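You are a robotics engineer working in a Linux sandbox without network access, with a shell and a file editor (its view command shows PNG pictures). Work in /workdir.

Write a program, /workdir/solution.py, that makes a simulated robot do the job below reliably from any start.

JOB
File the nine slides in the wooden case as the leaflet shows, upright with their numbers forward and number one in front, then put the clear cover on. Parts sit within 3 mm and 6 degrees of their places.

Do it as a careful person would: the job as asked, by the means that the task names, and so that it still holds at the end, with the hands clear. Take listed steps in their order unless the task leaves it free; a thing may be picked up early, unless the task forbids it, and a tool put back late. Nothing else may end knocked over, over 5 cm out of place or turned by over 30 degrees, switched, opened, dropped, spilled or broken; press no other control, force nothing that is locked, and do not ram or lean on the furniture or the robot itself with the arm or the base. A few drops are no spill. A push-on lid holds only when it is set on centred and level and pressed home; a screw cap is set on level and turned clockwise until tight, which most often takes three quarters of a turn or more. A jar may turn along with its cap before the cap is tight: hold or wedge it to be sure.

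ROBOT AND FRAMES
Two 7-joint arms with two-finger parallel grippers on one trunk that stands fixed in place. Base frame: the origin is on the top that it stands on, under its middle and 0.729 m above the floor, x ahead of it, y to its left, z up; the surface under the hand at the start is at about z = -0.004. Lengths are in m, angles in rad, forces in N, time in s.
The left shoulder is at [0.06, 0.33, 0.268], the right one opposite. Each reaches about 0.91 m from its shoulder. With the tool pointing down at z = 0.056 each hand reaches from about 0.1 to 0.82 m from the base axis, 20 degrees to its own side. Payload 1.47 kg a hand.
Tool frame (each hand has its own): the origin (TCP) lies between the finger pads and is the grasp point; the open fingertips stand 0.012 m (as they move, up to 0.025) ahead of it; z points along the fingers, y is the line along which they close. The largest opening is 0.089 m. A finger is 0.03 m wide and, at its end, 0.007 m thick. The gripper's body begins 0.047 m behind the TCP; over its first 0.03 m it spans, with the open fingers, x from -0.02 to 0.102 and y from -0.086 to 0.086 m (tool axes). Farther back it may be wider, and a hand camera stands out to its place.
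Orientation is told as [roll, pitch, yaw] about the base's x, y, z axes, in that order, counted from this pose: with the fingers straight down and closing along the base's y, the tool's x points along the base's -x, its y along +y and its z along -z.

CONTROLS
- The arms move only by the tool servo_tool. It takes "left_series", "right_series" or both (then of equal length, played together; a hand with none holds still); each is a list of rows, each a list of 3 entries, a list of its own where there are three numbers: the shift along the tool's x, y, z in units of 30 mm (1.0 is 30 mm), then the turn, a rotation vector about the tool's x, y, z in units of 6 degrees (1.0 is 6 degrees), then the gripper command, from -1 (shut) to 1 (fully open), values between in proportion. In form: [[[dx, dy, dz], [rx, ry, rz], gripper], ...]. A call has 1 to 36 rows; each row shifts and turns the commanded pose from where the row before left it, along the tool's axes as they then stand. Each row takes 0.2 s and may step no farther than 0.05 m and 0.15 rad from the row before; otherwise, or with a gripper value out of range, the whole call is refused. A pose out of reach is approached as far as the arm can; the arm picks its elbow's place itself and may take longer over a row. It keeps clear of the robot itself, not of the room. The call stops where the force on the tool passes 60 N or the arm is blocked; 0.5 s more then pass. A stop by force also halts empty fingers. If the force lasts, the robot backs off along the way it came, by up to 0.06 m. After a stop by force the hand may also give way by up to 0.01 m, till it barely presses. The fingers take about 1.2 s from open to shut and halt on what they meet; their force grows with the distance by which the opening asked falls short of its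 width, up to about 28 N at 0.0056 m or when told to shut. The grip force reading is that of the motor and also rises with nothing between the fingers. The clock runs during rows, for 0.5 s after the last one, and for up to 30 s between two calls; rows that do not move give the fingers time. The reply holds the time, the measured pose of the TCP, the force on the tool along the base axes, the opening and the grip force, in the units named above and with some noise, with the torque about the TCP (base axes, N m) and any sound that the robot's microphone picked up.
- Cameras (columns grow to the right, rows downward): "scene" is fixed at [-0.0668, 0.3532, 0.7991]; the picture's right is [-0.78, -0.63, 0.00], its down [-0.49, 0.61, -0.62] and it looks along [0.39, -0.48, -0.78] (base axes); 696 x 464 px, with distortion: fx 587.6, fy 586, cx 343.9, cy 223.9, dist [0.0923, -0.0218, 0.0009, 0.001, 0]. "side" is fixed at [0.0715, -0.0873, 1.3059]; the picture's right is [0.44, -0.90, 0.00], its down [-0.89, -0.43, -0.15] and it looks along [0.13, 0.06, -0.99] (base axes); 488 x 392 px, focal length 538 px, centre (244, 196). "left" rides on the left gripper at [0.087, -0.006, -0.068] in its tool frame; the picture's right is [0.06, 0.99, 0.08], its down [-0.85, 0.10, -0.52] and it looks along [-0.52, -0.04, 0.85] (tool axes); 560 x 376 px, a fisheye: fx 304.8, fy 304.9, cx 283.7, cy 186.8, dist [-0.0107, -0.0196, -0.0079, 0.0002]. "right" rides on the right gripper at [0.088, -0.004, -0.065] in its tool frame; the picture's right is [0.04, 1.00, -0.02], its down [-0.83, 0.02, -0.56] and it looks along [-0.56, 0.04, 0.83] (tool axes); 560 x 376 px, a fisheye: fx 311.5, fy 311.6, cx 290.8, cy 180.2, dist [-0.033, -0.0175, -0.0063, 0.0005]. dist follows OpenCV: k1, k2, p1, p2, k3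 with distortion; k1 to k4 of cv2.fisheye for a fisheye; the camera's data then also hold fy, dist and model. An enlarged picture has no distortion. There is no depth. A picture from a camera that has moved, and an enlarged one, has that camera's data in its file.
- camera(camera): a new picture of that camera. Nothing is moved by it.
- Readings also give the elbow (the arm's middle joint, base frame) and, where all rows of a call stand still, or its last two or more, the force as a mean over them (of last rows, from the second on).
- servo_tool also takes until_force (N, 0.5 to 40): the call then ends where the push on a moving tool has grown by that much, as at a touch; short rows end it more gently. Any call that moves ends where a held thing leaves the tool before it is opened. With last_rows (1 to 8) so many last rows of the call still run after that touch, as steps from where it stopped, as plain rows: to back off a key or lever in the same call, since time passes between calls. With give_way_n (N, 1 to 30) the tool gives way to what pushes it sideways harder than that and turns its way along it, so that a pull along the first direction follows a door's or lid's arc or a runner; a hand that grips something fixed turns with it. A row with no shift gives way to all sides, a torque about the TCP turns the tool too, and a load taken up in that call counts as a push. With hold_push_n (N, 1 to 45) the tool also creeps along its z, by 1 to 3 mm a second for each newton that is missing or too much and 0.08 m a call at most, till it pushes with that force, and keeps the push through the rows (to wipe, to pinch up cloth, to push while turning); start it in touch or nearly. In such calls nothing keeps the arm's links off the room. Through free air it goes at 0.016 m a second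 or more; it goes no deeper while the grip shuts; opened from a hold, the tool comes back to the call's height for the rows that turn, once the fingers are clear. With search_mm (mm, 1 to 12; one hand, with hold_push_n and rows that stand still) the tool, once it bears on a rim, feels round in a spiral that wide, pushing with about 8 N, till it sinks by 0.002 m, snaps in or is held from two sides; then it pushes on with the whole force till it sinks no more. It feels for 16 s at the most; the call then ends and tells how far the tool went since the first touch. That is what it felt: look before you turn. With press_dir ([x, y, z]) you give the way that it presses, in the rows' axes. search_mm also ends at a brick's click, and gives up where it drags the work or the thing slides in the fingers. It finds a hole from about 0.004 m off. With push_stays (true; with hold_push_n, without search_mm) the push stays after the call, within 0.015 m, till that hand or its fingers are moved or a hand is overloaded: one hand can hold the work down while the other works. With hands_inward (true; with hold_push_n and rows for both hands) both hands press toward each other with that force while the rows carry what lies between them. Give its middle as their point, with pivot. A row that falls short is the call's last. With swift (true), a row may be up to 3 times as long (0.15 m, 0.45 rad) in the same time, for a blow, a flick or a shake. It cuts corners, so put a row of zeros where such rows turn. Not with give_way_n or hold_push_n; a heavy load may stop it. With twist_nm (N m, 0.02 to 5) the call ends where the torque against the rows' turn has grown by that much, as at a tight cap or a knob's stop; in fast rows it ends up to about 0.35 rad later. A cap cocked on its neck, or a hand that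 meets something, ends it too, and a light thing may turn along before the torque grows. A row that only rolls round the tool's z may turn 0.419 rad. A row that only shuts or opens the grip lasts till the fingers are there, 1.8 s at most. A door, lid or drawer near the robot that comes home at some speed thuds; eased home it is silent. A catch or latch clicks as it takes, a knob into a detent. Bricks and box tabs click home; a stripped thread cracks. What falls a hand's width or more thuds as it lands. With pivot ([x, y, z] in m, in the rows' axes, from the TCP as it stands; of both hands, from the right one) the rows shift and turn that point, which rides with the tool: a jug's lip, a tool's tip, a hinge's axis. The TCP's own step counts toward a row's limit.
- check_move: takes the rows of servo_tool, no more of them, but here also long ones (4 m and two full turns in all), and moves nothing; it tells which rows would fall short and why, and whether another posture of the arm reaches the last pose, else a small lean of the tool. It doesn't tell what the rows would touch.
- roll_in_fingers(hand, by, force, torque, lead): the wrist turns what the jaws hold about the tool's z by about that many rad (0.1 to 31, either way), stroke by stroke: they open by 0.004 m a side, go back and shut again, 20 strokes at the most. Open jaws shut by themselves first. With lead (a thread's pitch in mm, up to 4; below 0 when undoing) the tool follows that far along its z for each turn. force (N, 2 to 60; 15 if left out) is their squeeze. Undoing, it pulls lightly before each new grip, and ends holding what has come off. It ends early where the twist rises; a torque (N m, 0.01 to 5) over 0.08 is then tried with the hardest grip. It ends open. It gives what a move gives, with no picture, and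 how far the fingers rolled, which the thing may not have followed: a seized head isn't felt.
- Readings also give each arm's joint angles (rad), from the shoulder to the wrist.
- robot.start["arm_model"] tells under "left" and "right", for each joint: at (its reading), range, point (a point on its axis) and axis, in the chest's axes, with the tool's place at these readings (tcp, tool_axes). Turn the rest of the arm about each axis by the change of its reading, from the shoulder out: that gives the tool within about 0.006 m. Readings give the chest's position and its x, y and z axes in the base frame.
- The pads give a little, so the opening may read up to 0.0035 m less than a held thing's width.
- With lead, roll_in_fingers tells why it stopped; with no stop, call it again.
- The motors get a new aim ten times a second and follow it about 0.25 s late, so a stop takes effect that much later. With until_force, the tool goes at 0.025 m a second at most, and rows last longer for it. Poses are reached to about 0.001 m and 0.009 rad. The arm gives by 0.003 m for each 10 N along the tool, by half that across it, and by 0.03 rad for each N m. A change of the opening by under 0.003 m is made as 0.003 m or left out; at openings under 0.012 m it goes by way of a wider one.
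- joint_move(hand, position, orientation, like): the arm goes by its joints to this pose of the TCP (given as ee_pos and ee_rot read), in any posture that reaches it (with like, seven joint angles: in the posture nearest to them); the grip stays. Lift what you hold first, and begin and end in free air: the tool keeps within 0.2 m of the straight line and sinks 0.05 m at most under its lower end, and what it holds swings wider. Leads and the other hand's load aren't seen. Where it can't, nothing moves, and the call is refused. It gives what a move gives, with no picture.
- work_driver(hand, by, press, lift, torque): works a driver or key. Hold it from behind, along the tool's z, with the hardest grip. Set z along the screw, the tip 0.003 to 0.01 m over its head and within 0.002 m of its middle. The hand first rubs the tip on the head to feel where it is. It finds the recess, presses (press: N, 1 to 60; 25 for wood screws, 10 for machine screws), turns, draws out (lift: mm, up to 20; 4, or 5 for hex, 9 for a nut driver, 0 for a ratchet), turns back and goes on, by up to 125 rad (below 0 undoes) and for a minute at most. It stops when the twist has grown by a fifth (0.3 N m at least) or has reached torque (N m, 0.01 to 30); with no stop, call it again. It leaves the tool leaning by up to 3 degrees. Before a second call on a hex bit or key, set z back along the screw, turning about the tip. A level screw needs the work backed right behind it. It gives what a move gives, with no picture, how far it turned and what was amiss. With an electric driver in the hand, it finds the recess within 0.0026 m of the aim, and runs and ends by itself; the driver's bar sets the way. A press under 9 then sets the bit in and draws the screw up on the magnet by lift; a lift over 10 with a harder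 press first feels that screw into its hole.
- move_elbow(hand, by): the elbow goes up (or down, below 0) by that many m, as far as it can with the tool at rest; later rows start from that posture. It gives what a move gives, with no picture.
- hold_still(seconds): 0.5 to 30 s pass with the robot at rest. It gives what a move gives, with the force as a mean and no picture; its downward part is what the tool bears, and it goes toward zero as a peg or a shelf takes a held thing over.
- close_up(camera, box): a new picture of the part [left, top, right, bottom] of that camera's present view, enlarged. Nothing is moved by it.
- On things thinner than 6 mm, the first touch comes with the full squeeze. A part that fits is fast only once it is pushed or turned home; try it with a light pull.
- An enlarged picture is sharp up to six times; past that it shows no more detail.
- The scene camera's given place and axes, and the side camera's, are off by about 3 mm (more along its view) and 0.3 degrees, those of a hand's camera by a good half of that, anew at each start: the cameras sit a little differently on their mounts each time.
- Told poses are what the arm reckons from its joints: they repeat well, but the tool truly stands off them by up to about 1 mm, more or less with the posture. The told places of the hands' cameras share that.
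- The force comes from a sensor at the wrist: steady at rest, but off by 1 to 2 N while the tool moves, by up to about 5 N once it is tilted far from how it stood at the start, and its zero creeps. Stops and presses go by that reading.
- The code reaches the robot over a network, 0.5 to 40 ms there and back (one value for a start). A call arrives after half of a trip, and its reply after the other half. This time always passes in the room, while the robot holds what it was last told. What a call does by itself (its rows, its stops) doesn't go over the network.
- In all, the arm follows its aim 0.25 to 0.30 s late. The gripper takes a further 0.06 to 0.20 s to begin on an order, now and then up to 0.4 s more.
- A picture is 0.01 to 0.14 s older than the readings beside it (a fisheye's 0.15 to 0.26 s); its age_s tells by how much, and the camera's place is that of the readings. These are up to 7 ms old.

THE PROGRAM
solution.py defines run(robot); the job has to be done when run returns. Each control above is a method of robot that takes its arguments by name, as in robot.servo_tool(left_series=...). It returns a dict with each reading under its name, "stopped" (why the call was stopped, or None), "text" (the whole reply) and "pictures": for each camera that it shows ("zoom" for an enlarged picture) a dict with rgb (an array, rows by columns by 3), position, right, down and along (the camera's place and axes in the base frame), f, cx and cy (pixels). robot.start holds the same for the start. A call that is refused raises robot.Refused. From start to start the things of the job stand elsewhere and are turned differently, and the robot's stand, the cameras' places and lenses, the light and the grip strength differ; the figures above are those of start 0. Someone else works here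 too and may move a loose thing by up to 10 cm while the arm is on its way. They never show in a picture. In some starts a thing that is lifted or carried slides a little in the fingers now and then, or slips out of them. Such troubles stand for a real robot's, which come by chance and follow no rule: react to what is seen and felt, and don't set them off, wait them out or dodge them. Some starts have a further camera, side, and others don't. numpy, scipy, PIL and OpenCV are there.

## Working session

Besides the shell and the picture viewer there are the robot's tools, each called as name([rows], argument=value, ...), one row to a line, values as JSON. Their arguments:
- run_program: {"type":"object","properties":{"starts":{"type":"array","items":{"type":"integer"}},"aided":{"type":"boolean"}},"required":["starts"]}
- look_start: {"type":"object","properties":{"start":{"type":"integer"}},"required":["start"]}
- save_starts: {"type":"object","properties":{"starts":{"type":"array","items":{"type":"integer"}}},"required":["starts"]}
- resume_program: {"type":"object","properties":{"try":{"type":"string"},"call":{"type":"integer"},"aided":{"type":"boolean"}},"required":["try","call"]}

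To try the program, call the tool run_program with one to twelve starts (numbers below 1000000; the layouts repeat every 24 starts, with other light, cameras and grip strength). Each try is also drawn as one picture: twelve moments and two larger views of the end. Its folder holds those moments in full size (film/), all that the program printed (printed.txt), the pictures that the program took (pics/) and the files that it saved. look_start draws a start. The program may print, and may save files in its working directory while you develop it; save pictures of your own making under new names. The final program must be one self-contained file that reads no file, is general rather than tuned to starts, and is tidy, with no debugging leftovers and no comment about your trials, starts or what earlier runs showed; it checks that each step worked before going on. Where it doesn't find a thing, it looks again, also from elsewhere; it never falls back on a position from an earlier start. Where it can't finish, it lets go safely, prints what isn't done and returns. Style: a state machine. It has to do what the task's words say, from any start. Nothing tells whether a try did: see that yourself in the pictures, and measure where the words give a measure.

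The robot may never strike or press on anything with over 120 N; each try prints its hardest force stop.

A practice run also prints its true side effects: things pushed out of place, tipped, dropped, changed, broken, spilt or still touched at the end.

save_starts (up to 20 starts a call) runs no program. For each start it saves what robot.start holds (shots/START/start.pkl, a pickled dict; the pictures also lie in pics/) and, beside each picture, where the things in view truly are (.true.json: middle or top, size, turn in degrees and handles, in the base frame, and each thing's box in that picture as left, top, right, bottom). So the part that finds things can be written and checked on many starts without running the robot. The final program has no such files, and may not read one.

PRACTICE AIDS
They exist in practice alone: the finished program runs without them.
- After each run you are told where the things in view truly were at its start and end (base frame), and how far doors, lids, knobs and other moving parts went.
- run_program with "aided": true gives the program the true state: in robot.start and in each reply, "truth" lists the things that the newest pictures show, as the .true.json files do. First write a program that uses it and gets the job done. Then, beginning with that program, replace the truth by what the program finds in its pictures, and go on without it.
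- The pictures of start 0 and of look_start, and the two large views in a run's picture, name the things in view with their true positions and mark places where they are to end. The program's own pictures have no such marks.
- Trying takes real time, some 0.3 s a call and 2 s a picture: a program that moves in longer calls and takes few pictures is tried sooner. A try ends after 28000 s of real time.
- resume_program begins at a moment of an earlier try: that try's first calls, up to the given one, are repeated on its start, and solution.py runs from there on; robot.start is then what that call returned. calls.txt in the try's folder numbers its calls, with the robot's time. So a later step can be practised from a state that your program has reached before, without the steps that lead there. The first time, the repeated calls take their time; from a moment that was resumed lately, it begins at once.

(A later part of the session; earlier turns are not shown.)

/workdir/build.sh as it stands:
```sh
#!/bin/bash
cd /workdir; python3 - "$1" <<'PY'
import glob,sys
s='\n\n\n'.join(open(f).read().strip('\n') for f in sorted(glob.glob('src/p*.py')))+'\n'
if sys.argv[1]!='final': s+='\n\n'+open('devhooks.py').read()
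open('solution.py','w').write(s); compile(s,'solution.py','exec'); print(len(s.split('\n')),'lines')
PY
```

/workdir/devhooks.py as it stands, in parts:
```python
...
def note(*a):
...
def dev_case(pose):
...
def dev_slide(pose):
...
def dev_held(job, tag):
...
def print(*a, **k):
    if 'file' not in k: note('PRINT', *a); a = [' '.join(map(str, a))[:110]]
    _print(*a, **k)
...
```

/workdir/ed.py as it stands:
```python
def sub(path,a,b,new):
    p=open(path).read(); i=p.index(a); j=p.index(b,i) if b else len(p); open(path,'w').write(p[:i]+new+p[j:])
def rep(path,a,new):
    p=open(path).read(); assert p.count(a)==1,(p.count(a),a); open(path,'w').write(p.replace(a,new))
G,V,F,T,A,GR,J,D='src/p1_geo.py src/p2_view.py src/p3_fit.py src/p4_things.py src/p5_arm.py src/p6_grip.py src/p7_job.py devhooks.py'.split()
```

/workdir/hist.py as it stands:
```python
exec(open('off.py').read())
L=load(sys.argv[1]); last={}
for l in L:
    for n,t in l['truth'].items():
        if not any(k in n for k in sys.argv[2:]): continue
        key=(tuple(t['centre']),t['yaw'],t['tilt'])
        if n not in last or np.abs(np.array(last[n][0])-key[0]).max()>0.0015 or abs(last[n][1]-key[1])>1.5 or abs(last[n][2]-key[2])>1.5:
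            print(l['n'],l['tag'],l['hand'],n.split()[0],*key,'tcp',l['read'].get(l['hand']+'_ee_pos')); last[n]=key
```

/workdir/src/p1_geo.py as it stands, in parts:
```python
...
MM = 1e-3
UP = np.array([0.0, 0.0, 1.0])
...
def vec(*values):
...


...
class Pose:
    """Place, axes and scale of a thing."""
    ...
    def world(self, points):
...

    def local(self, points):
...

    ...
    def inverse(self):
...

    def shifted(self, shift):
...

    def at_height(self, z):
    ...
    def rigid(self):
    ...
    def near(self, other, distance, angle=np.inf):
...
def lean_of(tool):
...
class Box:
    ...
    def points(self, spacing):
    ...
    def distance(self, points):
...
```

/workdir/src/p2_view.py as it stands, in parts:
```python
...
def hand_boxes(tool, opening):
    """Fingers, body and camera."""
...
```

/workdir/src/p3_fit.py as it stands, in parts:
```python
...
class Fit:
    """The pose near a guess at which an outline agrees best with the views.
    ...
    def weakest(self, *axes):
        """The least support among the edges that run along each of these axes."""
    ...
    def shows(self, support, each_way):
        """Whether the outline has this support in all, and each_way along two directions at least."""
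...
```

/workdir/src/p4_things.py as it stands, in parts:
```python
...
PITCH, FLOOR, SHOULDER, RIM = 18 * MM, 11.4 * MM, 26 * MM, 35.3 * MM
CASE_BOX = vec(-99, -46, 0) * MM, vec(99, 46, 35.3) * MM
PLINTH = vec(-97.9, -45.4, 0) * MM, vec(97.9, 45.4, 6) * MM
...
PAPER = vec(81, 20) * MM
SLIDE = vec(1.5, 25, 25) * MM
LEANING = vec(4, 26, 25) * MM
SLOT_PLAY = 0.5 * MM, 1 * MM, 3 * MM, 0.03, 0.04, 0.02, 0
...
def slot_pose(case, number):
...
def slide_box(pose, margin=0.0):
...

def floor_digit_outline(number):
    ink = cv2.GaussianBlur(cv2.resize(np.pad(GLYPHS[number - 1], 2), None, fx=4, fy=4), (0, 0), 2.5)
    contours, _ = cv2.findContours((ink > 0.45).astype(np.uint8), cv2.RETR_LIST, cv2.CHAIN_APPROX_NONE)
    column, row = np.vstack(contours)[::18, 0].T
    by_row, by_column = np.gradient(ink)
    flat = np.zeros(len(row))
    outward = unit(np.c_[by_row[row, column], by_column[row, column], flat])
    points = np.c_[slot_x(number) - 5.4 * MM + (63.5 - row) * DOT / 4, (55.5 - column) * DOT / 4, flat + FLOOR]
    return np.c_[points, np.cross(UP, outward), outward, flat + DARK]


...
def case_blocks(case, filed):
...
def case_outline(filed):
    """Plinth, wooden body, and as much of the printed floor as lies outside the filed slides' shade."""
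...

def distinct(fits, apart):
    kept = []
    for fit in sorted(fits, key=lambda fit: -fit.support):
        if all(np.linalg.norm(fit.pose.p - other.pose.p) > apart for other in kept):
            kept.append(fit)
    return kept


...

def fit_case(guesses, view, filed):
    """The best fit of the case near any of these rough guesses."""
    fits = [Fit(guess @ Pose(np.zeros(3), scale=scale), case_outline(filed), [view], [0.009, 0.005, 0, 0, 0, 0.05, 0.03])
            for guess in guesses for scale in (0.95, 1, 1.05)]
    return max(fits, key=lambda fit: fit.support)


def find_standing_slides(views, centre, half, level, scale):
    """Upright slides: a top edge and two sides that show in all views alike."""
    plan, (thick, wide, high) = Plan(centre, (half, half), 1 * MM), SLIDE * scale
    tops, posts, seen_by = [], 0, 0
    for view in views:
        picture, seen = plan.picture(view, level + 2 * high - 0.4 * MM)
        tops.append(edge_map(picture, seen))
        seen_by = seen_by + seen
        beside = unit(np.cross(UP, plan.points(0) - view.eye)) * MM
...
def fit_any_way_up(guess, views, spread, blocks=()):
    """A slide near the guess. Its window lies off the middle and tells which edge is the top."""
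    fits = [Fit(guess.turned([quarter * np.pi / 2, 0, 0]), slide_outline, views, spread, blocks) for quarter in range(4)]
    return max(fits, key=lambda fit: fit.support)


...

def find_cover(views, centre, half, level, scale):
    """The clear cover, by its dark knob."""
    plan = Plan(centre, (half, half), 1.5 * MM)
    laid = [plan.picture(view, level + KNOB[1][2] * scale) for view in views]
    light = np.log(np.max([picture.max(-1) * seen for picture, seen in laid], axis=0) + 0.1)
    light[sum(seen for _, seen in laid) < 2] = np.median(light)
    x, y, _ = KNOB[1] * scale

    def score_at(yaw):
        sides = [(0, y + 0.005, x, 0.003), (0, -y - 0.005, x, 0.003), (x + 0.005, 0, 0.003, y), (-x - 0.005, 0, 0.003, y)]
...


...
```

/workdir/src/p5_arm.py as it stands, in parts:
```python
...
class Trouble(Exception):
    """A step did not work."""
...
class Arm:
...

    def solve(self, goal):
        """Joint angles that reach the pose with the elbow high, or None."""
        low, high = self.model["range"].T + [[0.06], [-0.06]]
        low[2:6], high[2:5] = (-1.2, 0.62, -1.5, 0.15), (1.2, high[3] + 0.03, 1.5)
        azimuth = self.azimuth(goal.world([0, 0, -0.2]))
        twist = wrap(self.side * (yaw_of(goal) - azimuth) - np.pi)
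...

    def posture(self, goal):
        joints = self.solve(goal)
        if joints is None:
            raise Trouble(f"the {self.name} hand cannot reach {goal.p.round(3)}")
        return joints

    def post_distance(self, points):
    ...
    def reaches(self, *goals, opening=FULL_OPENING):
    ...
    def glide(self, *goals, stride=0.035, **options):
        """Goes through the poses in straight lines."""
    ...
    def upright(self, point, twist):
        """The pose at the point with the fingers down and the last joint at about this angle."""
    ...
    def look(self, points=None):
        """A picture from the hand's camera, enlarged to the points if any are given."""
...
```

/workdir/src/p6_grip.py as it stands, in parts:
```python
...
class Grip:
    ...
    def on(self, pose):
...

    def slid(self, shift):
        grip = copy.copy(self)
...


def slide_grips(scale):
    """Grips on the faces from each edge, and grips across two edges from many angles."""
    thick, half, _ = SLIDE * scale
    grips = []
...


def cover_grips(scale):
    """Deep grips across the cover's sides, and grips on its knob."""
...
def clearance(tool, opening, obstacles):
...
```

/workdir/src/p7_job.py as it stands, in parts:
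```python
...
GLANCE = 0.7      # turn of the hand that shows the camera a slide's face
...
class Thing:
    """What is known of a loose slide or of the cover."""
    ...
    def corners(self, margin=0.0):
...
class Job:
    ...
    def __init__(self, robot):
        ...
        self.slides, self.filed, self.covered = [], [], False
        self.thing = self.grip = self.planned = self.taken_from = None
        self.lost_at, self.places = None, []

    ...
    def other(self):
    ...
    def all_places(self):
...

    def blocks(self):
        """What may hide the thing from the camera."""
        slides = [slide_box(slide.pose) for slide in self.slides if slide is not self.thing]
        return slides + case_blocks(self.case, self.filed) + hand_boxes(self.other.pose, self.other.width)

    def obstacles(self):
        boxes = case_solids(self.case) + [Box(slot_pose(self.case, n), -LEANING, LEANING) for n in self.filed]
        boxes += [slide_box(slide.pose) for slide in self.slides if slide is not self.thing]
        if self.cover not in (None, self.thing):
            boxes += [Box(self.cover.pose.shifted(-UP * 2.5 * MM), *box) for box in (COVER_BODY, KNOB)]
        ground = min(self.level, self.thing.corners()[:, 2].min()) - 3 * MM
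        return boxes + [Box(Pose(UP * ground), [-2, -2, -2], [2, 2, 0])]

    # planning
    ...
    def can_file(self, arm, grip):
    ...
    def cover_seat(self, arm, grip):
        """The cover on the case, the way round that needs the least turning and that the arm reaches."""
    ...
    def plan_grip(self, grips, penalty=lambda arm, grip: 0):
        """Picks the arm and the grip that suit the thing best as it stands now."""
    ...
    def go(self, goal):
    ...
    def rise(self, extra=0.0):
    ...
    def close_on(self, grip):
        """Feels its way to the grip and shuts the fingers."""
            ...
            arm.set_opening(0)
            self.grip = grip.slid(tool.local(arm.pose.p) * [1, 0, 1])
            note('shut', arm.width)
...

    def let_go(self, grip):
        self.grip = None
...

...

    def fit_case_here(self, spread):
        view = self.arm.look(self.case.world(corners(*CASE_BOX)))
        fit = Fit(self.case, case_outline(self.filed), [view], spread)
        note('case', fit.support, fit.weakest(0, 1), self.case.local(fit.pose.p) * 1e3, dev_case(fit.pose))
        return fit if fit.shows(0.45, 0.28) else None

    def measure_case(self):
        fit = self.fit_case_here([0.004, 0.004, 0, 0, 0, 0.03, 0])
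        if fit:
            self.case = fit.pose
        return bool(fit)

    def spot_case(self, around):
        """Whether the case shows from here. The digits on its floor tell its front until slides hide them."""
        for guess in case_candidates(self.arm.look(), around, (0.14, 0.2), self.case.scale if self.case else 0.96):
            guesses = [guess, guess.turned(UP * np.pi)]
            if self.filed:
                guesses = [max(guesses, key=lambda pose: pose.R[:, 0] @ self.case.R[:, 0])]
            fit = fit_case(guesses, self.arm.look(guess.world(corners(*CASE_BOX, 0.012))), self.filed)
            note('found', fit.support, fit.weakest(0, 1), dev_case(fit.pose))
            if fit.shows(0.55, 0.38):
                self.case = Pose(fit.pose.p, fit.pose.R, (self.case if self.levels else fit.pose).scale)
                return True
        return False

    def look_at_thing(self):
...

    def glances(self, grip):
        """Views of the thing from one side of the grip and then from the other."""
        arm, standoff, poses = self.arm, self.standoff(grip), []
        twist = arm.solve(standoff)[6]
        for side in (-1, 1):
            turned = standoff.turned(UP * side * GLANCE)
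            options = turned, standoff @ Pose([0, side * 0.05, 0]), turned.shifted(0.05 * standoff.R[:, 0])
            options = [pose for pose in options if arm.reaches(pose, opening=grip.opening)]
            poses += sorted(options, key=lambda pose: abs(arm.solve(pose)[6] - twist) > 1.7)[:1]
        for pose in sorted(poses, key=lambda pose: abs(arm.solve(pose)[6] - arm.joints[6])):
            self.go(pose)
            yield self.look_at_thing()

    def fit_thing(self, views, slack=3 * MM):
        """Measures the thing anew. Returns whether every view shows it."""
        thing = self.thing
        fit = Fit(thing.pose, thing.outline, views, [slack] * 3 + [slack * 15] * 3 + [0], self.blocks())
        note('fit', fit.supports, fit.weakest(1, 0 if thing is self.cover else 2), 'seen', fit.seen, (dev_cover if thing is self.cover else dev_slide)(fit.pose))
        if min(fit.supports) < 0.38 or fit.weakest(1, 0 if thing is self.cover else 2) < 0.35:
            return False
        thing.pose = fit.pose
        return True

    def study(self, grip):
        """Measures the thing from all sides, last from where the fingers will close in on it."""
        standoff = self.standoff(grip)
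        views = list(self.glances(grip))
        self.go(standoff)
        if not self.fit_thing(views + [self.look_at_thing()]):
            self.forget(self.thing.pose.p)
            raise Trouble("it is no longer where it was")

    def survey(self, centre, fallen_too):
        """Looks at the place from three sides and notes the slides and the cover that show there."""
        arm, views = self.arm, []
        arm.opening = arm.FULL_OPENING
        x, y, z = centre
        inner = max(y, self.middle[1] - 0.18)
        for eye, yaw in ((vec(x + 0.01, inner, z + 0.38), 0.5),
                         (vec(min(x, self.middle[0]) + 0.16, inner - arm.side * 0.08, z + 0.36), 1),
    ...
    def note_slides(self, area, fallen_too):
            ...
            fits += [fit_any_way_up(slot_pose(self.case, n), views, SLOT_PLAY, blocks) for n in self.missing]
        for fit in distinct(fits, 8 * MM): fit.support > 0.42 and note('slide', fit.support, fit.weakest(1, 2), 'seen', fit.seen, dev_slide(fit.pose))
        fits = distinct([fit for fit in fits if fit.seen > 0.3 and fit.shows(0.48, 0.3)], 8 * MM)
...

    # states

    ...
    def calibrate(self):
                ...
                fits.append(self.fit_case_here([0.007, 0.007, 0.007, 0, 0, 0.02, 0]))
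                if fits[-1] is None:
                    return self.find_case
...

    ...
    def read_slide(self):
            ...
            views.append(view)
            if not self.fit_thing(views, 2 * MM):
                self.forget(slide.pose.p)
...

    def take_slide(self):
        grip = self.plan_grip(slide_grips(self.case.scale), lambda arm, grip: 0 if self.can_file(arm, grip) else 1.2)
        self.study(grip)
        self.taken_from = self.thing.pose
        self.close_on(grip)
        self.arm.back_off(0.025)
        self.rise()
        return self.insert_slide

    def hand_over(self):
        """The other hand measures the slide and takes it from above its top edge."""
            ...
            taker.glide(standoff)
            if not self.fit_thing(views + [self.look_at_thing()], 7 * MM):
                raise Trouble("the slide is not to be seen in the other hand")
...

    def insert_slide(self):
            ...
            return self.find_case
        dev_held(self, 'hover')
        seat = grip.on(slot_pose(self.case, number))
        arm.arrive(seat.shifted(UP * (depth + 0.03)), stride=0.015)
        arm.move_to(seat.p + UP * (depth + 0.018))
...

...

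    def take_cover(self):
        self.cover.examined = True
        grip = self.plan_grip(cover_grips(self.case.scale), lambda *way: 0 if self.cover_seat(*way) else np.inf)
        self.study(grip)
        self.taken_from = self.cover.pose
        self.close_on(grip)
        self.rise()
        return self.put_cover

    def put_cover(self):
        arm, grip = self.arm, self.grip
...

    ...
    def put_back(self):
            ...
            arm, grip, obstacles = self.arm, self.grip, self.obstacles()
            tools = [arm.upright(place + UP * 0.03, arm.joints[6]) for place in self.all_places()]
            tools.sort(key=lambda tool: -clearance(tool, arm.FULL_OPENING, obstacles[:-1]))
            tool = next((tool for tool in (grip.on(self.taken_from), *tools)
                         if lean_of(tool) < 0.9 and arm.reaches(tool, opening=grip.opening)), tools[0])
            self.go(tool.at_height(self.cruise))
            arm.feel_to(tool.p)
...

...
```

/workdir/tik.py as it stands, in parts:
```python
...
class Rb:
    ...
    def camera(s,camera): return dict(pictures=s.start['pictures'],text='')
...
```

```bash
cd /workdir && python3 - <<'E'
from ed import *
rep(T,"LEANING = vec(4, 26, 25) * MM","LEANING = vec(2.4, 26, 25) * MM\nHOLDER = vec(-7, -18, -26) * MM, vec(7, 18, -15) * MM")
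rep(T,"def find_cover(",'''def solid_ones(fits, solids):
    """The fitted slides that cut neither into the solids nor into a slide that fits better."""
    kept, solids = [], list(solids)
    for fit in distinct(fits, 8 * MM):
        sheet = Box(fit.pose, -SLIDE * [0, 0.9, 0.9], SLIDE * [0, 0.9, 0.9]).points(1 * MM)
        if all(solid.distance(sheet).min() > -1 * MM for solid in solids):
            kept.append(fit)
            solids.append(slide_box(fit.pose))
    return kept


def find_cover(''')
# IK margins
rep(A,'''    def solve(self, goal):
        """Joint angles that reach the pose with the elbow high, or None."""
        low, high = self.model["range"].T + [[0.06], [-0.06]]
        low[2:6], high[2:5] = (-1.2, 0.62, -1.5, 0.15), (1.2, high[3] + 0.03, 1.5)
''','''    def solve(self, goal, reserve=0.06):
        """Joint angles that reach the pose with the elbow high and some reserve in each joint, or None."""
        low, high = self.model["range"].T.copy()
        low[2:6], high[2:5] = (-1.26, 0.6, -1.56, 0.09), (1.26, high[3] + 0.03, 1.56)
        low, high = low + reserve, high - reserve
''')
rep(A,'''        joints = self.solve(goal)
        if joints is None:
            raise Trouble(f"the {self.name} hand cannot reach {goal.p.round(3)}")
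        return joints
''','''        for reserve in (0.06, -0.06):
            joints = self.solve(goal, reserve)
            if joints is not None:
                return joints
        raise Trouble(f"the {self.name} hand cannot reach {goal.p.round(3)}")
''')
rep(J,"twist = arm.solve(standoff)[6]","twist = arm.posture(standoff)[6]")
sub(J,"    def blocks(self):","    def obstacles",'''    def blocks(self):
        """What may hide the thing from the camera."""
        boxes = [slide_box(slide.pose) for slide in self.slides if slide is not self.thing]
        if self.thing in self.slides and self.thing.pose.R[2, 2] > 0.95:
            boxes.append(Box(self.thing.pose, *HOLDER))
        return boxes + case_blocks(self.case, self.filed) + hand_boxes(self.other.pose, self.other.width)

''')
sub(J,"    def fit_case_here","    def spot_case",'''    def fit_case_here(self, spread):
        view = self.arm.look(self.case.world(corners(*CASE_BOX)))
        loose = [slide_box(slide.pose) for slide in self.slides if slide is not self.thing]
        fit = Fit(self.case, case_outline(self.filed), [view], spread, loose)
        note('case', fit.support, fit.weakest(0), fit.weakest(1), self.case.local(fit.pose.p) * 1e3, dev_case(fit.pose))
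        return fit

    def measure_case(self):
        """Measures the case anew. If only its long sides show, it is enough that they have not moved."""
        fit = self.fit_case_here([0.004, 0.004, 0, 0, 0, 0.03, 0])
        sideways = Pose(self.case.world(self.case.local(fit.pose.p) * [0, 1, 0]), fit.pose.R, self.case.scale)
        just_found, self.just_found = self.just_found, False
        if fit.shows(0.5, 0.38):
            self.case = fit.pose
        elif fit.weakest(0) > 0.4 and sideways.near(self.case, 2 * MM, 0.02):
            self.case = sideways
        else:
            return just_found
        return True

''')
rep(J,'''(self.case if self.levels else fit.pose).scale)
''','''(self.case if self.levels else fit.pose).scale)
                self.just_found = bool(self.grip)
''')
rep(J,"        self.lost_at, self.places = None, []","        self.lost_at, self.places, self.just_found = None, [], False")
rep(J,"                if fits[-1] is None:","                if not fits[-1].shows(0.5, 0.38):")
sub(J,"    def glances(self","    def study",'''    def glances(self, grip):
        """Views of the thing from one side of the grip and then from the other."""
        arm, standoff, poses = self.arm, self.standoff(grip), []
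        twist, ahead = arm.posture(standoff)[6], standoff.R[:, 0]
        standoff = standoff.shifted(ahead * max(0, ahead @ (self.thing.pose.p - standoff.p) + 5 * MM))
        for side in (-1, 1):
            turned = standoff.turned(UP * side * GLANCE)
            options = turned, standoff @ Pose([0, side * 0.05, 0]), turned.shifted(0.05 * ahead)
            options = [pose for pose in options if arm.reaches(pose, opening=grip.opening)]
            poses += sorted(options, key=lambda pose: abs(arm.solve(pose)[6] - twist) > 1.7)[:1]
        for pose in sorted(poses, key=lambda pose: abs(arm.solve(pose)[6] - arm.joints[6])):
            self.go(pose)
            yield self.look_at_thing()

    def fit_thing(self, views, slacks):
        """Measures the thing anew, starting with each slack. Returns whether every view shows it."""
        thing, blocks = self.thing, self.blocks()
        spread = vec(1, 1, 1, *[15 if len(views) > 1 else 5] * 3, 0)
        quarters = range(4 if thing in self.slides and not thing.examined else 1)
        fits = [Fit(thing.pose.turned([quarter * np.pi / 2, 0, 0]), thing.outline, views, slack * spread, blocks)
                for slack in slacks for quarter in quarters]
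        fit = best_fit(Fit(fit.pose, thing.outline, views, slacks[0] * spread, blocks) for fit in fits)
        note('fit', fit.supports, fit.weakest(1, 0 if thing is self.cover else 2), 'seen', fit.seen, (dev_cover if thing is self.cover else dev_slide)(fit.pose))
        if min(fit.supports) < 0.38 or not fit.shows(0.45, 0.35):
            return False
        thing.pose = fit.pose
        return True

    def measure_grip(self):
        """Where the hand's camera sees the held slide's face, notes how it has slid in the fingers."""
        pose = self.grip.thing(self.arm.pose, self.case.scale)
        if abs(self.grip.tool.R[0, 0]) > 0.5:
            view = self.arm.look(pose.world(corners(-SLIDE, SLIDE, 12 * MM)))
            fit = Fit(pose.shifted(-UP * 4 * MM), slide_outline, [view], [0.003, 0.001, 0.007, 0.01, 0.1, 0.01, 0])
            note('in hand', fit.support, fit.weakest(1, 2), fit.seen, dev_slide(pose), dev_slide(fit.pose))
            if fit.shows(0.7, 0.6):
                self.grip = self.grip.slid_to(fit.pose.rigid().inverse() @ self.arm.pose)

''')
rep(J,"if not self.fit_thing(views + [self.look_at_thing()]):","if not self.fit_thing(views + [self.look_at_thing()], (2.5 * MM, 5 * MM)):")
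rep(J,"self.fit_thing(views, 2 * MM)","self.fit_thing(views, (2 * MM,))")
rep(J,"[self.look_at_thing()], 7 * MM)","[self.look_at_thing()], (3 * MM, 6 * MM, 10 * MM))")
rep(J,"self.grip = grip.slid(tool.local(arm.pose.p) * [1, 0, 1])","self.grip = grip.slid_to(grip.tool @ Pose(tool.local(arm.pose.p) * [1, 0, 1]))")
sub(GR,"    def slid(self","\n\ndef slide_grips",'''    def slid_to(self, tool):
        grip = copy.copy(self)
        grip.tool = tool
        return grip
''')
sub(J,"        for fit in distinct(fits, 8 * MM): fit.support","    # states",'''        solids = [slide_box(slot_pose(self.case, number)) for number in self.filed]
        solids += [ground_box(self.level - 6 * MM), Box(self.case, PLINTH[0], vec(*PAPER, FLOOR - 2 * MM))]
        for fit in distinct(fits, 8 * MM): fit.support > 0.46 and note('slide', fit.support, fit.weakest(1, 2), 'seen', fit.seen, dev_slide(fit.pose), 'OK' if fit in solid_ones([fit for fit in fits if fit.seen > 0.3 and fit.shows(0.48, 0.3)], solids) else 'no')
        fits = solid_ones([fit for fit in fits if fit.seen > 0.3 and fit.shows(0.48, 0.3)], solids)
        self.slides = [slide for slide in self.slides if np.linalg.norm(slide.pose.p - centre) > 0.11
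                       or any(fit.pose.near(slide.pose, 6 * MM) for fit in fits)]
        known = [slide.pose for slide in self.slides] + [slot_pose(self.case, number) for number in self.filed]
        self.slides += [Thing(fit.pose, slide_outline, (-SLIDE, SLIDE)) for fit in fits
                        if not any(fit.pose.near(pose, 6 * MM) for pose in known)]

''')
rep(J,"Box(self.case, PLINTH[0], vec(*PAPER, FLOOR - 2 * MM))","Box(self.case, -vec(*PAPER, 0), vec(*PAPER, FLOOR - 2 * MM))")
rep(J,'''        ground = min(self.level, self.thing.corners()[:, 2].min()) - 3 * MM
        return boxes + [Box(Pose(UP * ground), [-2, -2, -2], [2, 2, 0])]
''','''        return boxes + [ground_box(min(self.level, self.thing.corners()[:, 2].min()) - 3 * MM)]
''')
rep(T,"def floor_digit_outline",'''def ground_box(level):
    return Box(Pose(UP * level), [-2, -2, -2], [2, 2, 0])


def floor_digit_outline''')
rep(T,"def distinct(",'''def best_fit(fits):
    return max(fits, key=lambda fit: fit.support)


def distinct(''')
sub(T,"def fit_case(guesses","def find_standing_slides",'''def fit_case(guesses, view, filed):
    """The best fit of the case near any of these rough guesses."""
    spread = 0.009, 0.005, 0, 0, 0, 0.05, 0.03
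    return best_fit(Fit(guess @ Pose(np.zeros(3), scale=scale), case_outline(filed), [view], spread)
                    for guess in guesses for scale in (0.95, 1, 1.05))


''')
rep(T,'''    fits = [Fit(guess.turned([quarter * np.pi / 2, 0, 0]), slide_outline, views, spread, blocks) for quarter in range(4)]
    return max(fits, key=lambda fit: fit.support)
''','''    return best_fit(Fit(guess.turned([quarter * np.pi / 2, 0, 0]), slide_outline, views, spread, blocks)
                    for quarter in range(4))
''')
sub(J,"    def take_slide(self):","    def hand_over",'''    def take_slide(self):
        def penalty(arm, grip):
            if self.thing.number and self.can_file(arm, grip):
                return 0
            leaves_top_free = lean_of(grip.tool) > 1.0
            return 1.2 if leaves_top_free else np.inf
        self.pick_up(self.plan_grip(slide_grips(self.case.scale), penalty))
        return self.insert_slide

''')
sub(J,"    def take_cover(self):","    def put_cover",'''    def take_cover(self):
        self.cover.examined = True
        grips = cover_grips(self.case.scale)
        self.pick_up(self.plan_grip(grips, lambda arm, grip: 0 if self.cover_seat(arm, grip) else np.inf))
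        return self.put_cover

''')
rep(J,"    def let_go(self",'''    def pick_up(self, grip):
        self.study(grip)
        self.close_on(grip)
        self.taken_at = {self.arm: self.arm.pose}
        clear = self.arm.pose @ Pose([0, 0, -0.025 * (lean_of(self.arm.pose) > 0.1)])
        self.arm.glide(clear, clear.at_height(max(self.cruise, clear.p[2])), stride=0.016)

    def let_go(self''')
rep(J,"self.planned = self.taken_from = None","self.planned = self.taken_at = None")
sub(J,"            tools = [arm.upright(place","            self.go(tool.at_height",'''            tools = [arm.upright(place + UP * 0.03, arm.joints[6]) for place in self.all_places()]
            tool = self.taken_at.get(arm) or max(tools, key=lambda tool: (
                arm.reaches(tool), min(0.02, clearance(tool, arm.FULL_OPENING, obstacles[:-1]))))
''')
rep(J,'''        dev_held(self, 'hover')
        seat = grip.on(slot_pose(self.case, number))''','''        dev_held(self, 'hover')
        self.measure_grip()
        seat = self.grip.on(slot_pose(self.case, number))''')
E
grep -n "def pick_up" -A8 src/p7_job.py
```

```text
211:    def pick_up(self, grip):
212-        self.study(grip)
213-        self.close_on(grip)
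214-        self.taken_at = {self.arm: self.arm.pose}
215-        clear = self.arm.pose @ Pose([0, 0, -0.025 * (lean_of(self.arm.pose) > 0.1)])
216-        self.arm.glide(clear, clear.at_height(max(self.cruise, clear.p[2])), stride=0.016)
217-
218-    def let_go(self, grip):
219-        self.grip = None
```

```bash
cd /workdir && python3 - <<'E'
from ed import *
sub(J,"        clear = self.arm.pose @ Pose([0, 0, -0.025","\n    def let_go","        self.rise()\n")
rep(J,"ahead * max(0, ahead @ (self.thing.pose.p - standoff.p) + 5 * MM)","ahead * min(0, ahead @ (self.thing.pose.p - standoff.p) - 5 * MM)")
rep(D,"a = [' '.join(map(str, a))[:110]]","a = [' '.join(map(str, a)).replace('; the commanded pose is now the measured one', '')[:90]]")
E
./build.sh
cat > sum.sh <<'E'
#!/bin/bash
# short digest of a run's notes
for r in "$@"; do echo "## $r"; grep "PRINT\|text:\|REFUSED\|Traceback\|Error\|cover off\|\] on \|in hand\|\] cal " runs/*$r/notes.txt | sed 's/; the commanded pose.*//; s/hand out of reach, approached as far as the arm can//' | cut -c1-170 | head -${N:-30}; done
E
chmod +x sum.sh
```

```text
1721 lines
```

run_program(starts=[3,4,2,12], aided=true)

```text
start 3: the program ran to its end; ended at 617 s after 460 calls; force stops 0; side effects: none; picture: runs/016_start3/film.png
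truly, at the start (base frame, m): wooden slide case middle [0.303, 0.049, 0.015], turned -88.0 degrees; red lecture slide middle [0.216, 0.212, 0.022], turned 96.0 degrees; yellow lecture slide middle [0.331, 0.223, 0.022], turned 81.0 degrees; blue lecture slide middle [0.385, -0.164, 0.022], turned -84.0 degrees; white lecture slide middle [0.331, -0.168, 0.022], turned 102.0 degrees; green lecture slide middle [0.337, 0.152, 0.022], turned 107.0 degrees; orange lecture slide middle [0.253, -0.177, 0.022], turned -84.0 degrees; black lecture slide middle [0.236, 0.141, 0.022], turned -71.0 degrees; pink lecture slide middle [0.289, 0.139, 0.022], turned 96.0 degrees; teal lecture slide middle [0.299, 0.205, 0.022], turned -80.0 degrees; clear slide cover middle [0.313, -0.099, 0.024], turned 93.0 degrees; lecture slide leaflet middle [0.561, -0.009, 0.125], turned -84.0 degrees; disc player play key middle [0.583, 0.292, 0.033], slid to -0.0 (shut 0.0, open 0.002); slide sorting board middle [0.301, 0.017, 0.001], turned -84.0 degrees; blue folder middle [0.628, -0.381, 0.253], turned -84.0 degrees; stack of papers middle [0.628, -0.378, 0.238], turned -84.0 degrees
truly, at the end (base frame, m): wooden slide case middle [0.303, 0.049, 0.015], turned -88.0 degrees; red lecture slide middle [0.234, 0.047, 0.032], turned -88.0 degrees; yellow lecture slide middle [0.252, 0.048, 0.032], turned -88.0 degrees; blue lecture slide middle [0.269, 0.048, 0.032], turned -88.0 degrees; white lecture slide middle [0.286, 0.048, 0.032], turned -88.0 degrees; green lecture slide middle [0.303, 0.049, 0.032], turned -88.0 degrees; orange lecture slide middle [0.32, 0.049, 0.032], turned -88.0 degrees; black lecture slide middle [0.337, 0.05, 0.032], turned -88.0 degrees; pink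 lecture slide middle [0.354, 0.051, 0.032], turned -88.0 degrees; teal lecture slide middle [0.371, 0.05, 0.032], turned -88.0 degrees; clear slide cover middle [0.303, 0.05, 0.048], turned 92.0 degrees; blue folder middle [0.628, -0.381, 0.253], turned -84.0 degrees; stack of papers middle [0.628, -0.378, 0.238], turned -84.0 degrees; black folder middle [0.629, -0.376, 0.224], turned -85.0 degrees; stack of papers middle [0.628, -0.377, 0.211], turned -86.0 degrees; black folder middle [0.628, -0.376, 0.198], turned -85.0 degrees
truly, parts that move: disc player play key slides from 0 (shut) to 2 (open) mm: -0 at the start, -0 to -0 on the way, -0 at the end; radio aerial tip slides from 0 (shut) to 170 (open) mm: 0 at the start, 0 to 0 on the way, 0 at the end; radio aerial turns from 0 (shut) to 115 (open) degrees: -0 at the start, -0 to -0 on the way, -0 at the end
take_slide: stopped in row 5 (left hand): the held thing left the tool
filed [9, 8, 7, 6, 5, 4, 3, 2, 1] covered True calls 460

start 4: the program ran to its end; ended at 719 s after 522 calls; force stops 0; side effects: none; picture: runs/016_start4/film.png
truly, at the start (base frame, m): wooden slide case middle [0.291, -0.085, 0.021], turned -101.0 degrees; red lecture slide middle [0.374, 0.116, 0.028], turned -94.0 degrees; yellow lecture slide middle [0.229, 0.043, 0.028], turned 86.0 degrees; blue lecture slide middle [0.251, 0.126, 0.028], turned 70.0 degrees; white lecture slide middle [0.367, 0.032, 0.028], turned 86.0 degrees; green lecture slide middle [0.298, 0.038, 0.028], turned -94.0 degrees; orange lecture slide middle [0.304, 0.121, 0.028], turned 86.0 degrees; black lecture slide middle [0.357, -0.293, 0.028], turned 92.0 degrees; pink lecture slide middle [0.254, -0.301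, 0.028], turned 83.0 degrees; teal lecture slide middle [0.191, -0.303, 0.028], turned 94.0 degrees; clear slide cover middle [0.29, -0.2, 0.03], turned 92.0 degrees; blue folder middle [0.553, -0.508, 0.259], turned -93.0 degrees; stack of papers middle [0.554, -0.505, 0.245], turned -94.0 degrees; black folder middle [0.555, -0.503, 0.232], turned -94.0 degrees; stack of papers middle [0.554, -0.505, 0.219], turned -95.0 degrees; black folder middle [0.554, -0.504, 0.206], turned -94.0 degrees
truly, at the end (base frame, m): wooden slide case middle [0.291, -0.085, 0.021], turned -101.0 degrees; red lecture slide middle [0.221, -0.072, 0.039], turned -101.0 degrees; yellow lecture slide middle [0.239, -0.075, 0.039], turned -101.0 degrees; blue lecture slide middle [0.256, -0.079, 0.039], turned -101.0 degrees; white lecture slide middle [0.274, -0.081, 0.039], turned -101.0 degrees; green lecture slide middle [0.292, -0.085, 0.039], turned -101.0 degrees; orange lecture slide middle [0.309, -0.089, 0.039], turned -100.0 degrees; black lecture slide middle [0.327, -0.092, 0.039], turned -101.0 degrees; pink lecture slide middle [0.344, -0.094, 0.039], turned -101.0 degrees; teal lecture slide middle [0.361, -0.099, 0.039], turned -101.0 degrees; clear slide cover middle [0.291, -0.085, 0.056], turned 79.0 degrees; blue folder middle [0.551, -0.51, 0.259], turned -92.0 degrees; stack of papers middle [0.552, -0.507, 0.245], turned -93.0 degrees; black folder middle [0.554, -0.505, 0.232], turned -93.0 degrees; stack of papers middle [0.552, -0.506, 0.219], turned -94.0 degrees; black folder middle [0.552, -0.505, 0.206], turned -93.0 degrees
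truly, parts that move: radio aerial tip slides from 0 (shut) to 170 (open) mm: 0 at the start, 0 to 0 on the way, 0 at the end; radio aerial turns from 0 (shut) to 115 (open) degrees: -0 at the start, -0 to -0 on the way, -0 at the end; radio tuning dial turns from 0 (shut) to 280 (open) degrees: 35 at the start, 35 to 35 on the way, 35 at the end
take_slide: stopped in row 6 (right hand): the held thing left the tool
take_slide: stopped in row 5 (left hand): the held thing left the tool
filed [9, 8, 7, 6, 5, 4, 3, 2, 1] covered True calls 522

start 2: the program ran to its end; ended at 690 s after 507 calls; force stops 0; side effects: trays right was pushed out of place; papers was pushed out of place; picture: runs/016_start2/film.png
truly, at the start (base frame, m): wooden slide case middle [0.283, -0.081, 0.019], turned -97.0 degrees; red lecture slide middle [0.235, 0.018, 0.026], turned -100.0 degrees; yellow lecture slide middle [0.289, 0.009, 0.026], turned 83.0 degrees; blue lecture slide middle [0.231, 0.099, 0.026], turned 83.0 degrees; white lecture slide middle [0.343, 0.003, 0.026], turned 90.0 degrees; green lecture slide middle [0.204, -0.308, 0.026], turned -90.0 degrees; orange lecture slide middle [0.352, 0.09, 0.026], turned 81.0 degrees; black lecture slide middle [0.252, -0.312, 0.026], turned 83.0 degrees; pink lecture slide middle [0.334, -0.319, 0.026], turned -85.0 degrees; teal lecture slide middle [0.315, 0.085, 0.026], turned -91.0 degrees; clear slide cover middle [0.264, -0.212, 0.028], turned -96.0 degrees; lecture slide leaflet middle [0.522, -0.17, 0.128], turned -93.0 degrees; blue folder middle [0.517, -0.542, 0.247], turned -95.0 degrees; stack of papers middle [0.517, -0.539, 0.234], turned -96.0 degrees; black folder middle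 [0.519, -0.537, 0.22], turned -96.0 degrees; stack of papers middle [0.517, -0.539, 0.207], turned -98.0 degrees
truly, at the end (base frame, m): wooden slide case middle [0.283, -0.081, 0.019], turned -97.0 degrees; red lecture slide middle [0.213, -0.073, 0.036], turned -97.0 degrees; yellow lecture slide middle [0.231, -0.074, 0.036], turned -97.0 degrees; blue lecture slide middle [0.248, -0.076, 0.036], turned -97.0 degrees; white lecture slide middle [0.265, -0.079, 0.036], turned -97.0 degrees; green lecture slide middle [0.283, -0.082, 0.036], turned -97.0 degrees; orange lecture slide middle [0.301, -0.083, 0.036], turned -97.0 degrees; black lecture slide middle [0.318, -0.085, 0.036], turned -97.0 degrees; pink lecture slide middle [0.336, -0.087, 0.036], turned -97.0 degrees; teal lecture slide middle [0.353, -0.089, 0.036], turned -97.0 degrees; clear slide cover middle [0.284, -0.081, 0.053], turned -97.0 degrees; blue folder middle [0.501, -0.593, 0.247], turned -86.0 degrees; stack of papers middle [0.502, -0.59, 0.234], turned -87.0 degrees; black folder middle [0.503, -0.588, 0.22], turned -87.0 degrees; stack of papers middle [0.502, -0.59, 0.207], turned -88.0 degrees; black folder middle [0.501, -0.589, 0.194], turned -88.0 degrees
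truly, parts that move: radio aerial tip slides from 0 (shut) to 170 (open) mm: 0 at the start, 0 to 0 on the way, 0 at the end; radio aerial turns from 0 (shut) to 115 (open) degrees: -0 at the start, -0 to -0 on the way, -0 at the end; radio tuning dial turns from 0 (shut) to 280 (open) degrees: 35 at the start, 35 to 35 on the way, 35 at the end; disc player play key slides from 0 (shut) to 2 (open) mm: -0 at the start, -0 to -0 on the way, -0 at the end
take_slide: stopped in row 5 (right hand): the held thing left the tool
take_slide: stopped in row 5 (left hand): the held thing left the tool
filed [9, 8, 7, 6, 5, 4, 3, 2, 1] covered True calls 507

start 12: the program ran to its end; ended at 568 s after 417 calls; force stops 0; side effects: none; picture: runs/016_start12/film.png
truly, at the start (base frame, m): wooden slide case middle [0.319, -0.032, 0.015], turned 108.0 degrees; red lecture slide middle [0.379, 0.149, 0.022], turned -82.0 degrees; yellow lecture slide middle [0.225, 0.144, 0.022], turned 95.0 degrees; blue lecture slide middle [0.321, -0.232, 0.022], turned 95.0 degrees; white lecture slide middle [0.296, 0.072, 0.022], turned 95.0 degrees; green lecture slide middle [0.395, -0.205, 0.022], turned 96.0 degrees; orange lecture slide middle [0.221, 0.078, 0.022], turned -87.0 degrees; black lecture slide middle [0.265, -0.217, 0.022], turned -74.0 degrees; pink lecture slide middle [0.31, 0.135, 0.022], turned 112.0 degrees; teal lecture slide middle [0.382, 0.069, 0.022], turned -92.0 degrees; clear slide cover middle [0.327, -0.133, 0.023], turned 99.0 degrees; lecture slide leaflet middle [0.582, -0.071, 0.125], turned -85.0 degrees; pocket diary middle [0.4, 0.359, 0.001], turned -78.0 degrees; disc player play key middle [0.596, 0.237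, 0.033], slid to -0.0 (shut 0.0, open 0.002); blue folder middle [0.636, -0.436, 0.251], turned -84.0 degrees; folded glasses middle [0.635, 0.361, 0.056], turned -55.0 degrees
truly, at the end (base frame, m): wooden slide case middle [0.32, -0.032, 0.015], turned 108.0 degrees; red lecture slide middle [0.383, -0.012, 0.032], turned 108.0 degrees; yellow lecture slide middle [0.367, -0.016, 0.032], turned 108.0 degrees; blue lecture slide middle [0.351, -0.021, 0.032], turned 108.0 degrees; white lecture slide middle [0.335, -0.027, 0.032], turned 108.0 degrees; green lecture slide middle [0.319, -0.032, 0.032], turned 108.0 degrees; orange lecture slide middle [0.304, -0.036, 0.032], turned 108.0 degrees; black lecture slide middle [0.288, -0.042, 0.032], turned 107.0 degrees; pink lecture slide middle [0.272, -0.047, 0.032], turned 108.0 degrees; teal lecture slide middle [0.256, -0.052, 0.032], turned 108.0 degrees; clear slide cover middle [0.32, -0.032, 0.047], turned 108.0 degrees; blue folder middle [0.636, -0.436, 0.251], turned -84.0 degrees; stack of papers middle [0.636, -0.433, 0.238], turned -85.0 degrees; black folder middle [0.637, -0.431, 0.226], turned -85.0 degrees; stack of papers middle [0.636, -0.433, 0.213], turned -86.0 degrees; black folder middle [0.636, -0.431, 0.199], turned -86.0 degrees
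truly, parts that move: disc player play key slides from 0 (shut) to 2 (open) mm: -0 at the start, -0 to -0 on the way, -0 at the end; radio aerial tip slides from 0 (shut) to 170 (open) mm: 0 at the start, 0 to 0 on the way, 0 at the end; radio aerial turns from 0 (shut) to 115 (open) degrees: -0 at the start, -0 to -0 on the way, -0 at the end; radio tuning dial turns from 0 (shut) to 280 (open) degrees: 35 at the start, 35 to 35 on the way, 35 at the end
filed [9, 8, 7, 6, 5, 4, 3, 2, 1] covered True calls 417
```

```bash
cd /workdir && python3 hist.py 016_start2 "blue folder" "trays" | cut -c1-150;  python3 hist.py 016_start4 "blue folder" "trays"| cut -c1-150; ./sum.sh 016_start2 016_start4 016_start3 016_start12; ls runs/016_start2 runs/016_start2/film; head -3 runs/016_start2/calls.txt | cut -c1-300
```

```text
1  left blue (0.517, -0.542, 0.247) -95.0 0 tcp [0.3889, 0.0471, 0.324]
177 read_slide right right (0.502, -0.591, 0.121) -87.0 0 tcp [0.4425, -0.4152, 0.0972]
218 insert_slide left blue (0.501, -0.593, 0.247) -86.0 0 tcp [0.337, -0.0876, 0.1405]
1  left blue (0.553, -0.508, 0.259) -93.0 0 tcp [0.3795, 0.0972, 0.3184]
261 insert_slide left blue (0.551, -0.51, 0.259) -92.0 0 tcp [0.3268, -0.0923, 0.1433]
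## 016_start2
[27] cal 5 0.161 [-0.9  -0.22  1.29] err(0.6 -0.8 0.5 | 0.0) s 0.9821/0.9798
[61] cal 5 0.157 [-0.55 -0.48 -0.5 ] err(0.6 0.0 0.7 | -0.0) s 0.9821/0.9798
[134]    text: left : row 5 (row 5: the arm is stretched; short by 0.009 m and 0.0 rad)
[156] PRINT take_slide: stopped in row 5 (right hand): the held thing left the tool
[359] PRINT take_slide: stopped in row 5 (left hand): the held thing left the tool
[493] on [-0.36 -0.16 -0.69] [-0.5  0.4  1.1]
[505] cover off [ 0.68 -0.65  0.25] [-7.66 -0.02  0.15]
## 016_start4
[27] cal 5 0.158 [-0.49 -0.16 -2.28] err(0.3 0.0 0.1 | 0.5) s 1.0001/0.9949
[61] cal 5 0.128 [-0.21 -0.41 -3.3 ] err(0.2 -0.1 0.4 | 0.5) s 1.0001/0.9949
[145] in hand 0.868 0.843 0.77 teal(-0.0 -0.1 3.7 | 0.4) teal(1.1 -0.4 -0.5 | 0.5)
[206] PRINT take_slide: stopped in row 6 (right hand): the held thing left the tool
[316] PRINT take_slide: stopped in row 5 (left hand): the held thing left the tool
[506] on [-0.16 -0.18  0.03] [-0.2  0.9 -0.3]
[520] cover off [-0.1  -1.08  0.11] [-21.16  -1.3   -5.73]
## 016_start3
[27] cal 5 0.148 [ 0.04  0.37 -1.85] err(0.7 0.4 0.4 | -0.3) s 0.9462/0.9444
[61] cal 5 0.202 [-0.27 -0.6   0.17] err(0.4 1.0 -0.3 | -0.8) s 0.9462/0.9444
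[185] PRINT take_slide: stopped in row 5 (left hand): the held thing left the tool
[446] on [ 0.06  0.6  -0.25] [-0.2 -0.5  0.8]
[458] cover off [-0.04  0.8  -0.14] [ 9.95  3.77 -0.52]
## 016_start12
[27] cal 5 0.12 [ 0.02  1.63 -1.85] err(-0.0 0.3 -0.6 | -0.6) s 0.9300/0.9242
[61] cal 5 0.2 [ 1.46 -1.86 -0.15] err(0.3 0.1 -0.1 | -0.6) s 0.9300/0.9242
[401] on [ 0.82 -0.29  0.23] [-0.4  0.   0.4]
[415] cover off [ 0.54 -0.38 -0.02] [ 3.64 -8.42  1.54]
runs/016_start2:
calls.txt
film
film.png
log.pkl
notes.txt
pics
printed.txt
solution.py

runs/016_start2/film:
00_0s.png
01_26s.png
02_61s.png
03_88s.png
04_128s.png
05_158s.png
06_221s.png
07_286s.png
08_394s.png
09_488s.png
10_646s.png
11_690s.png
1 0.1 s camera
2 0.1 s camera
3 0.8 s servo_tool
```

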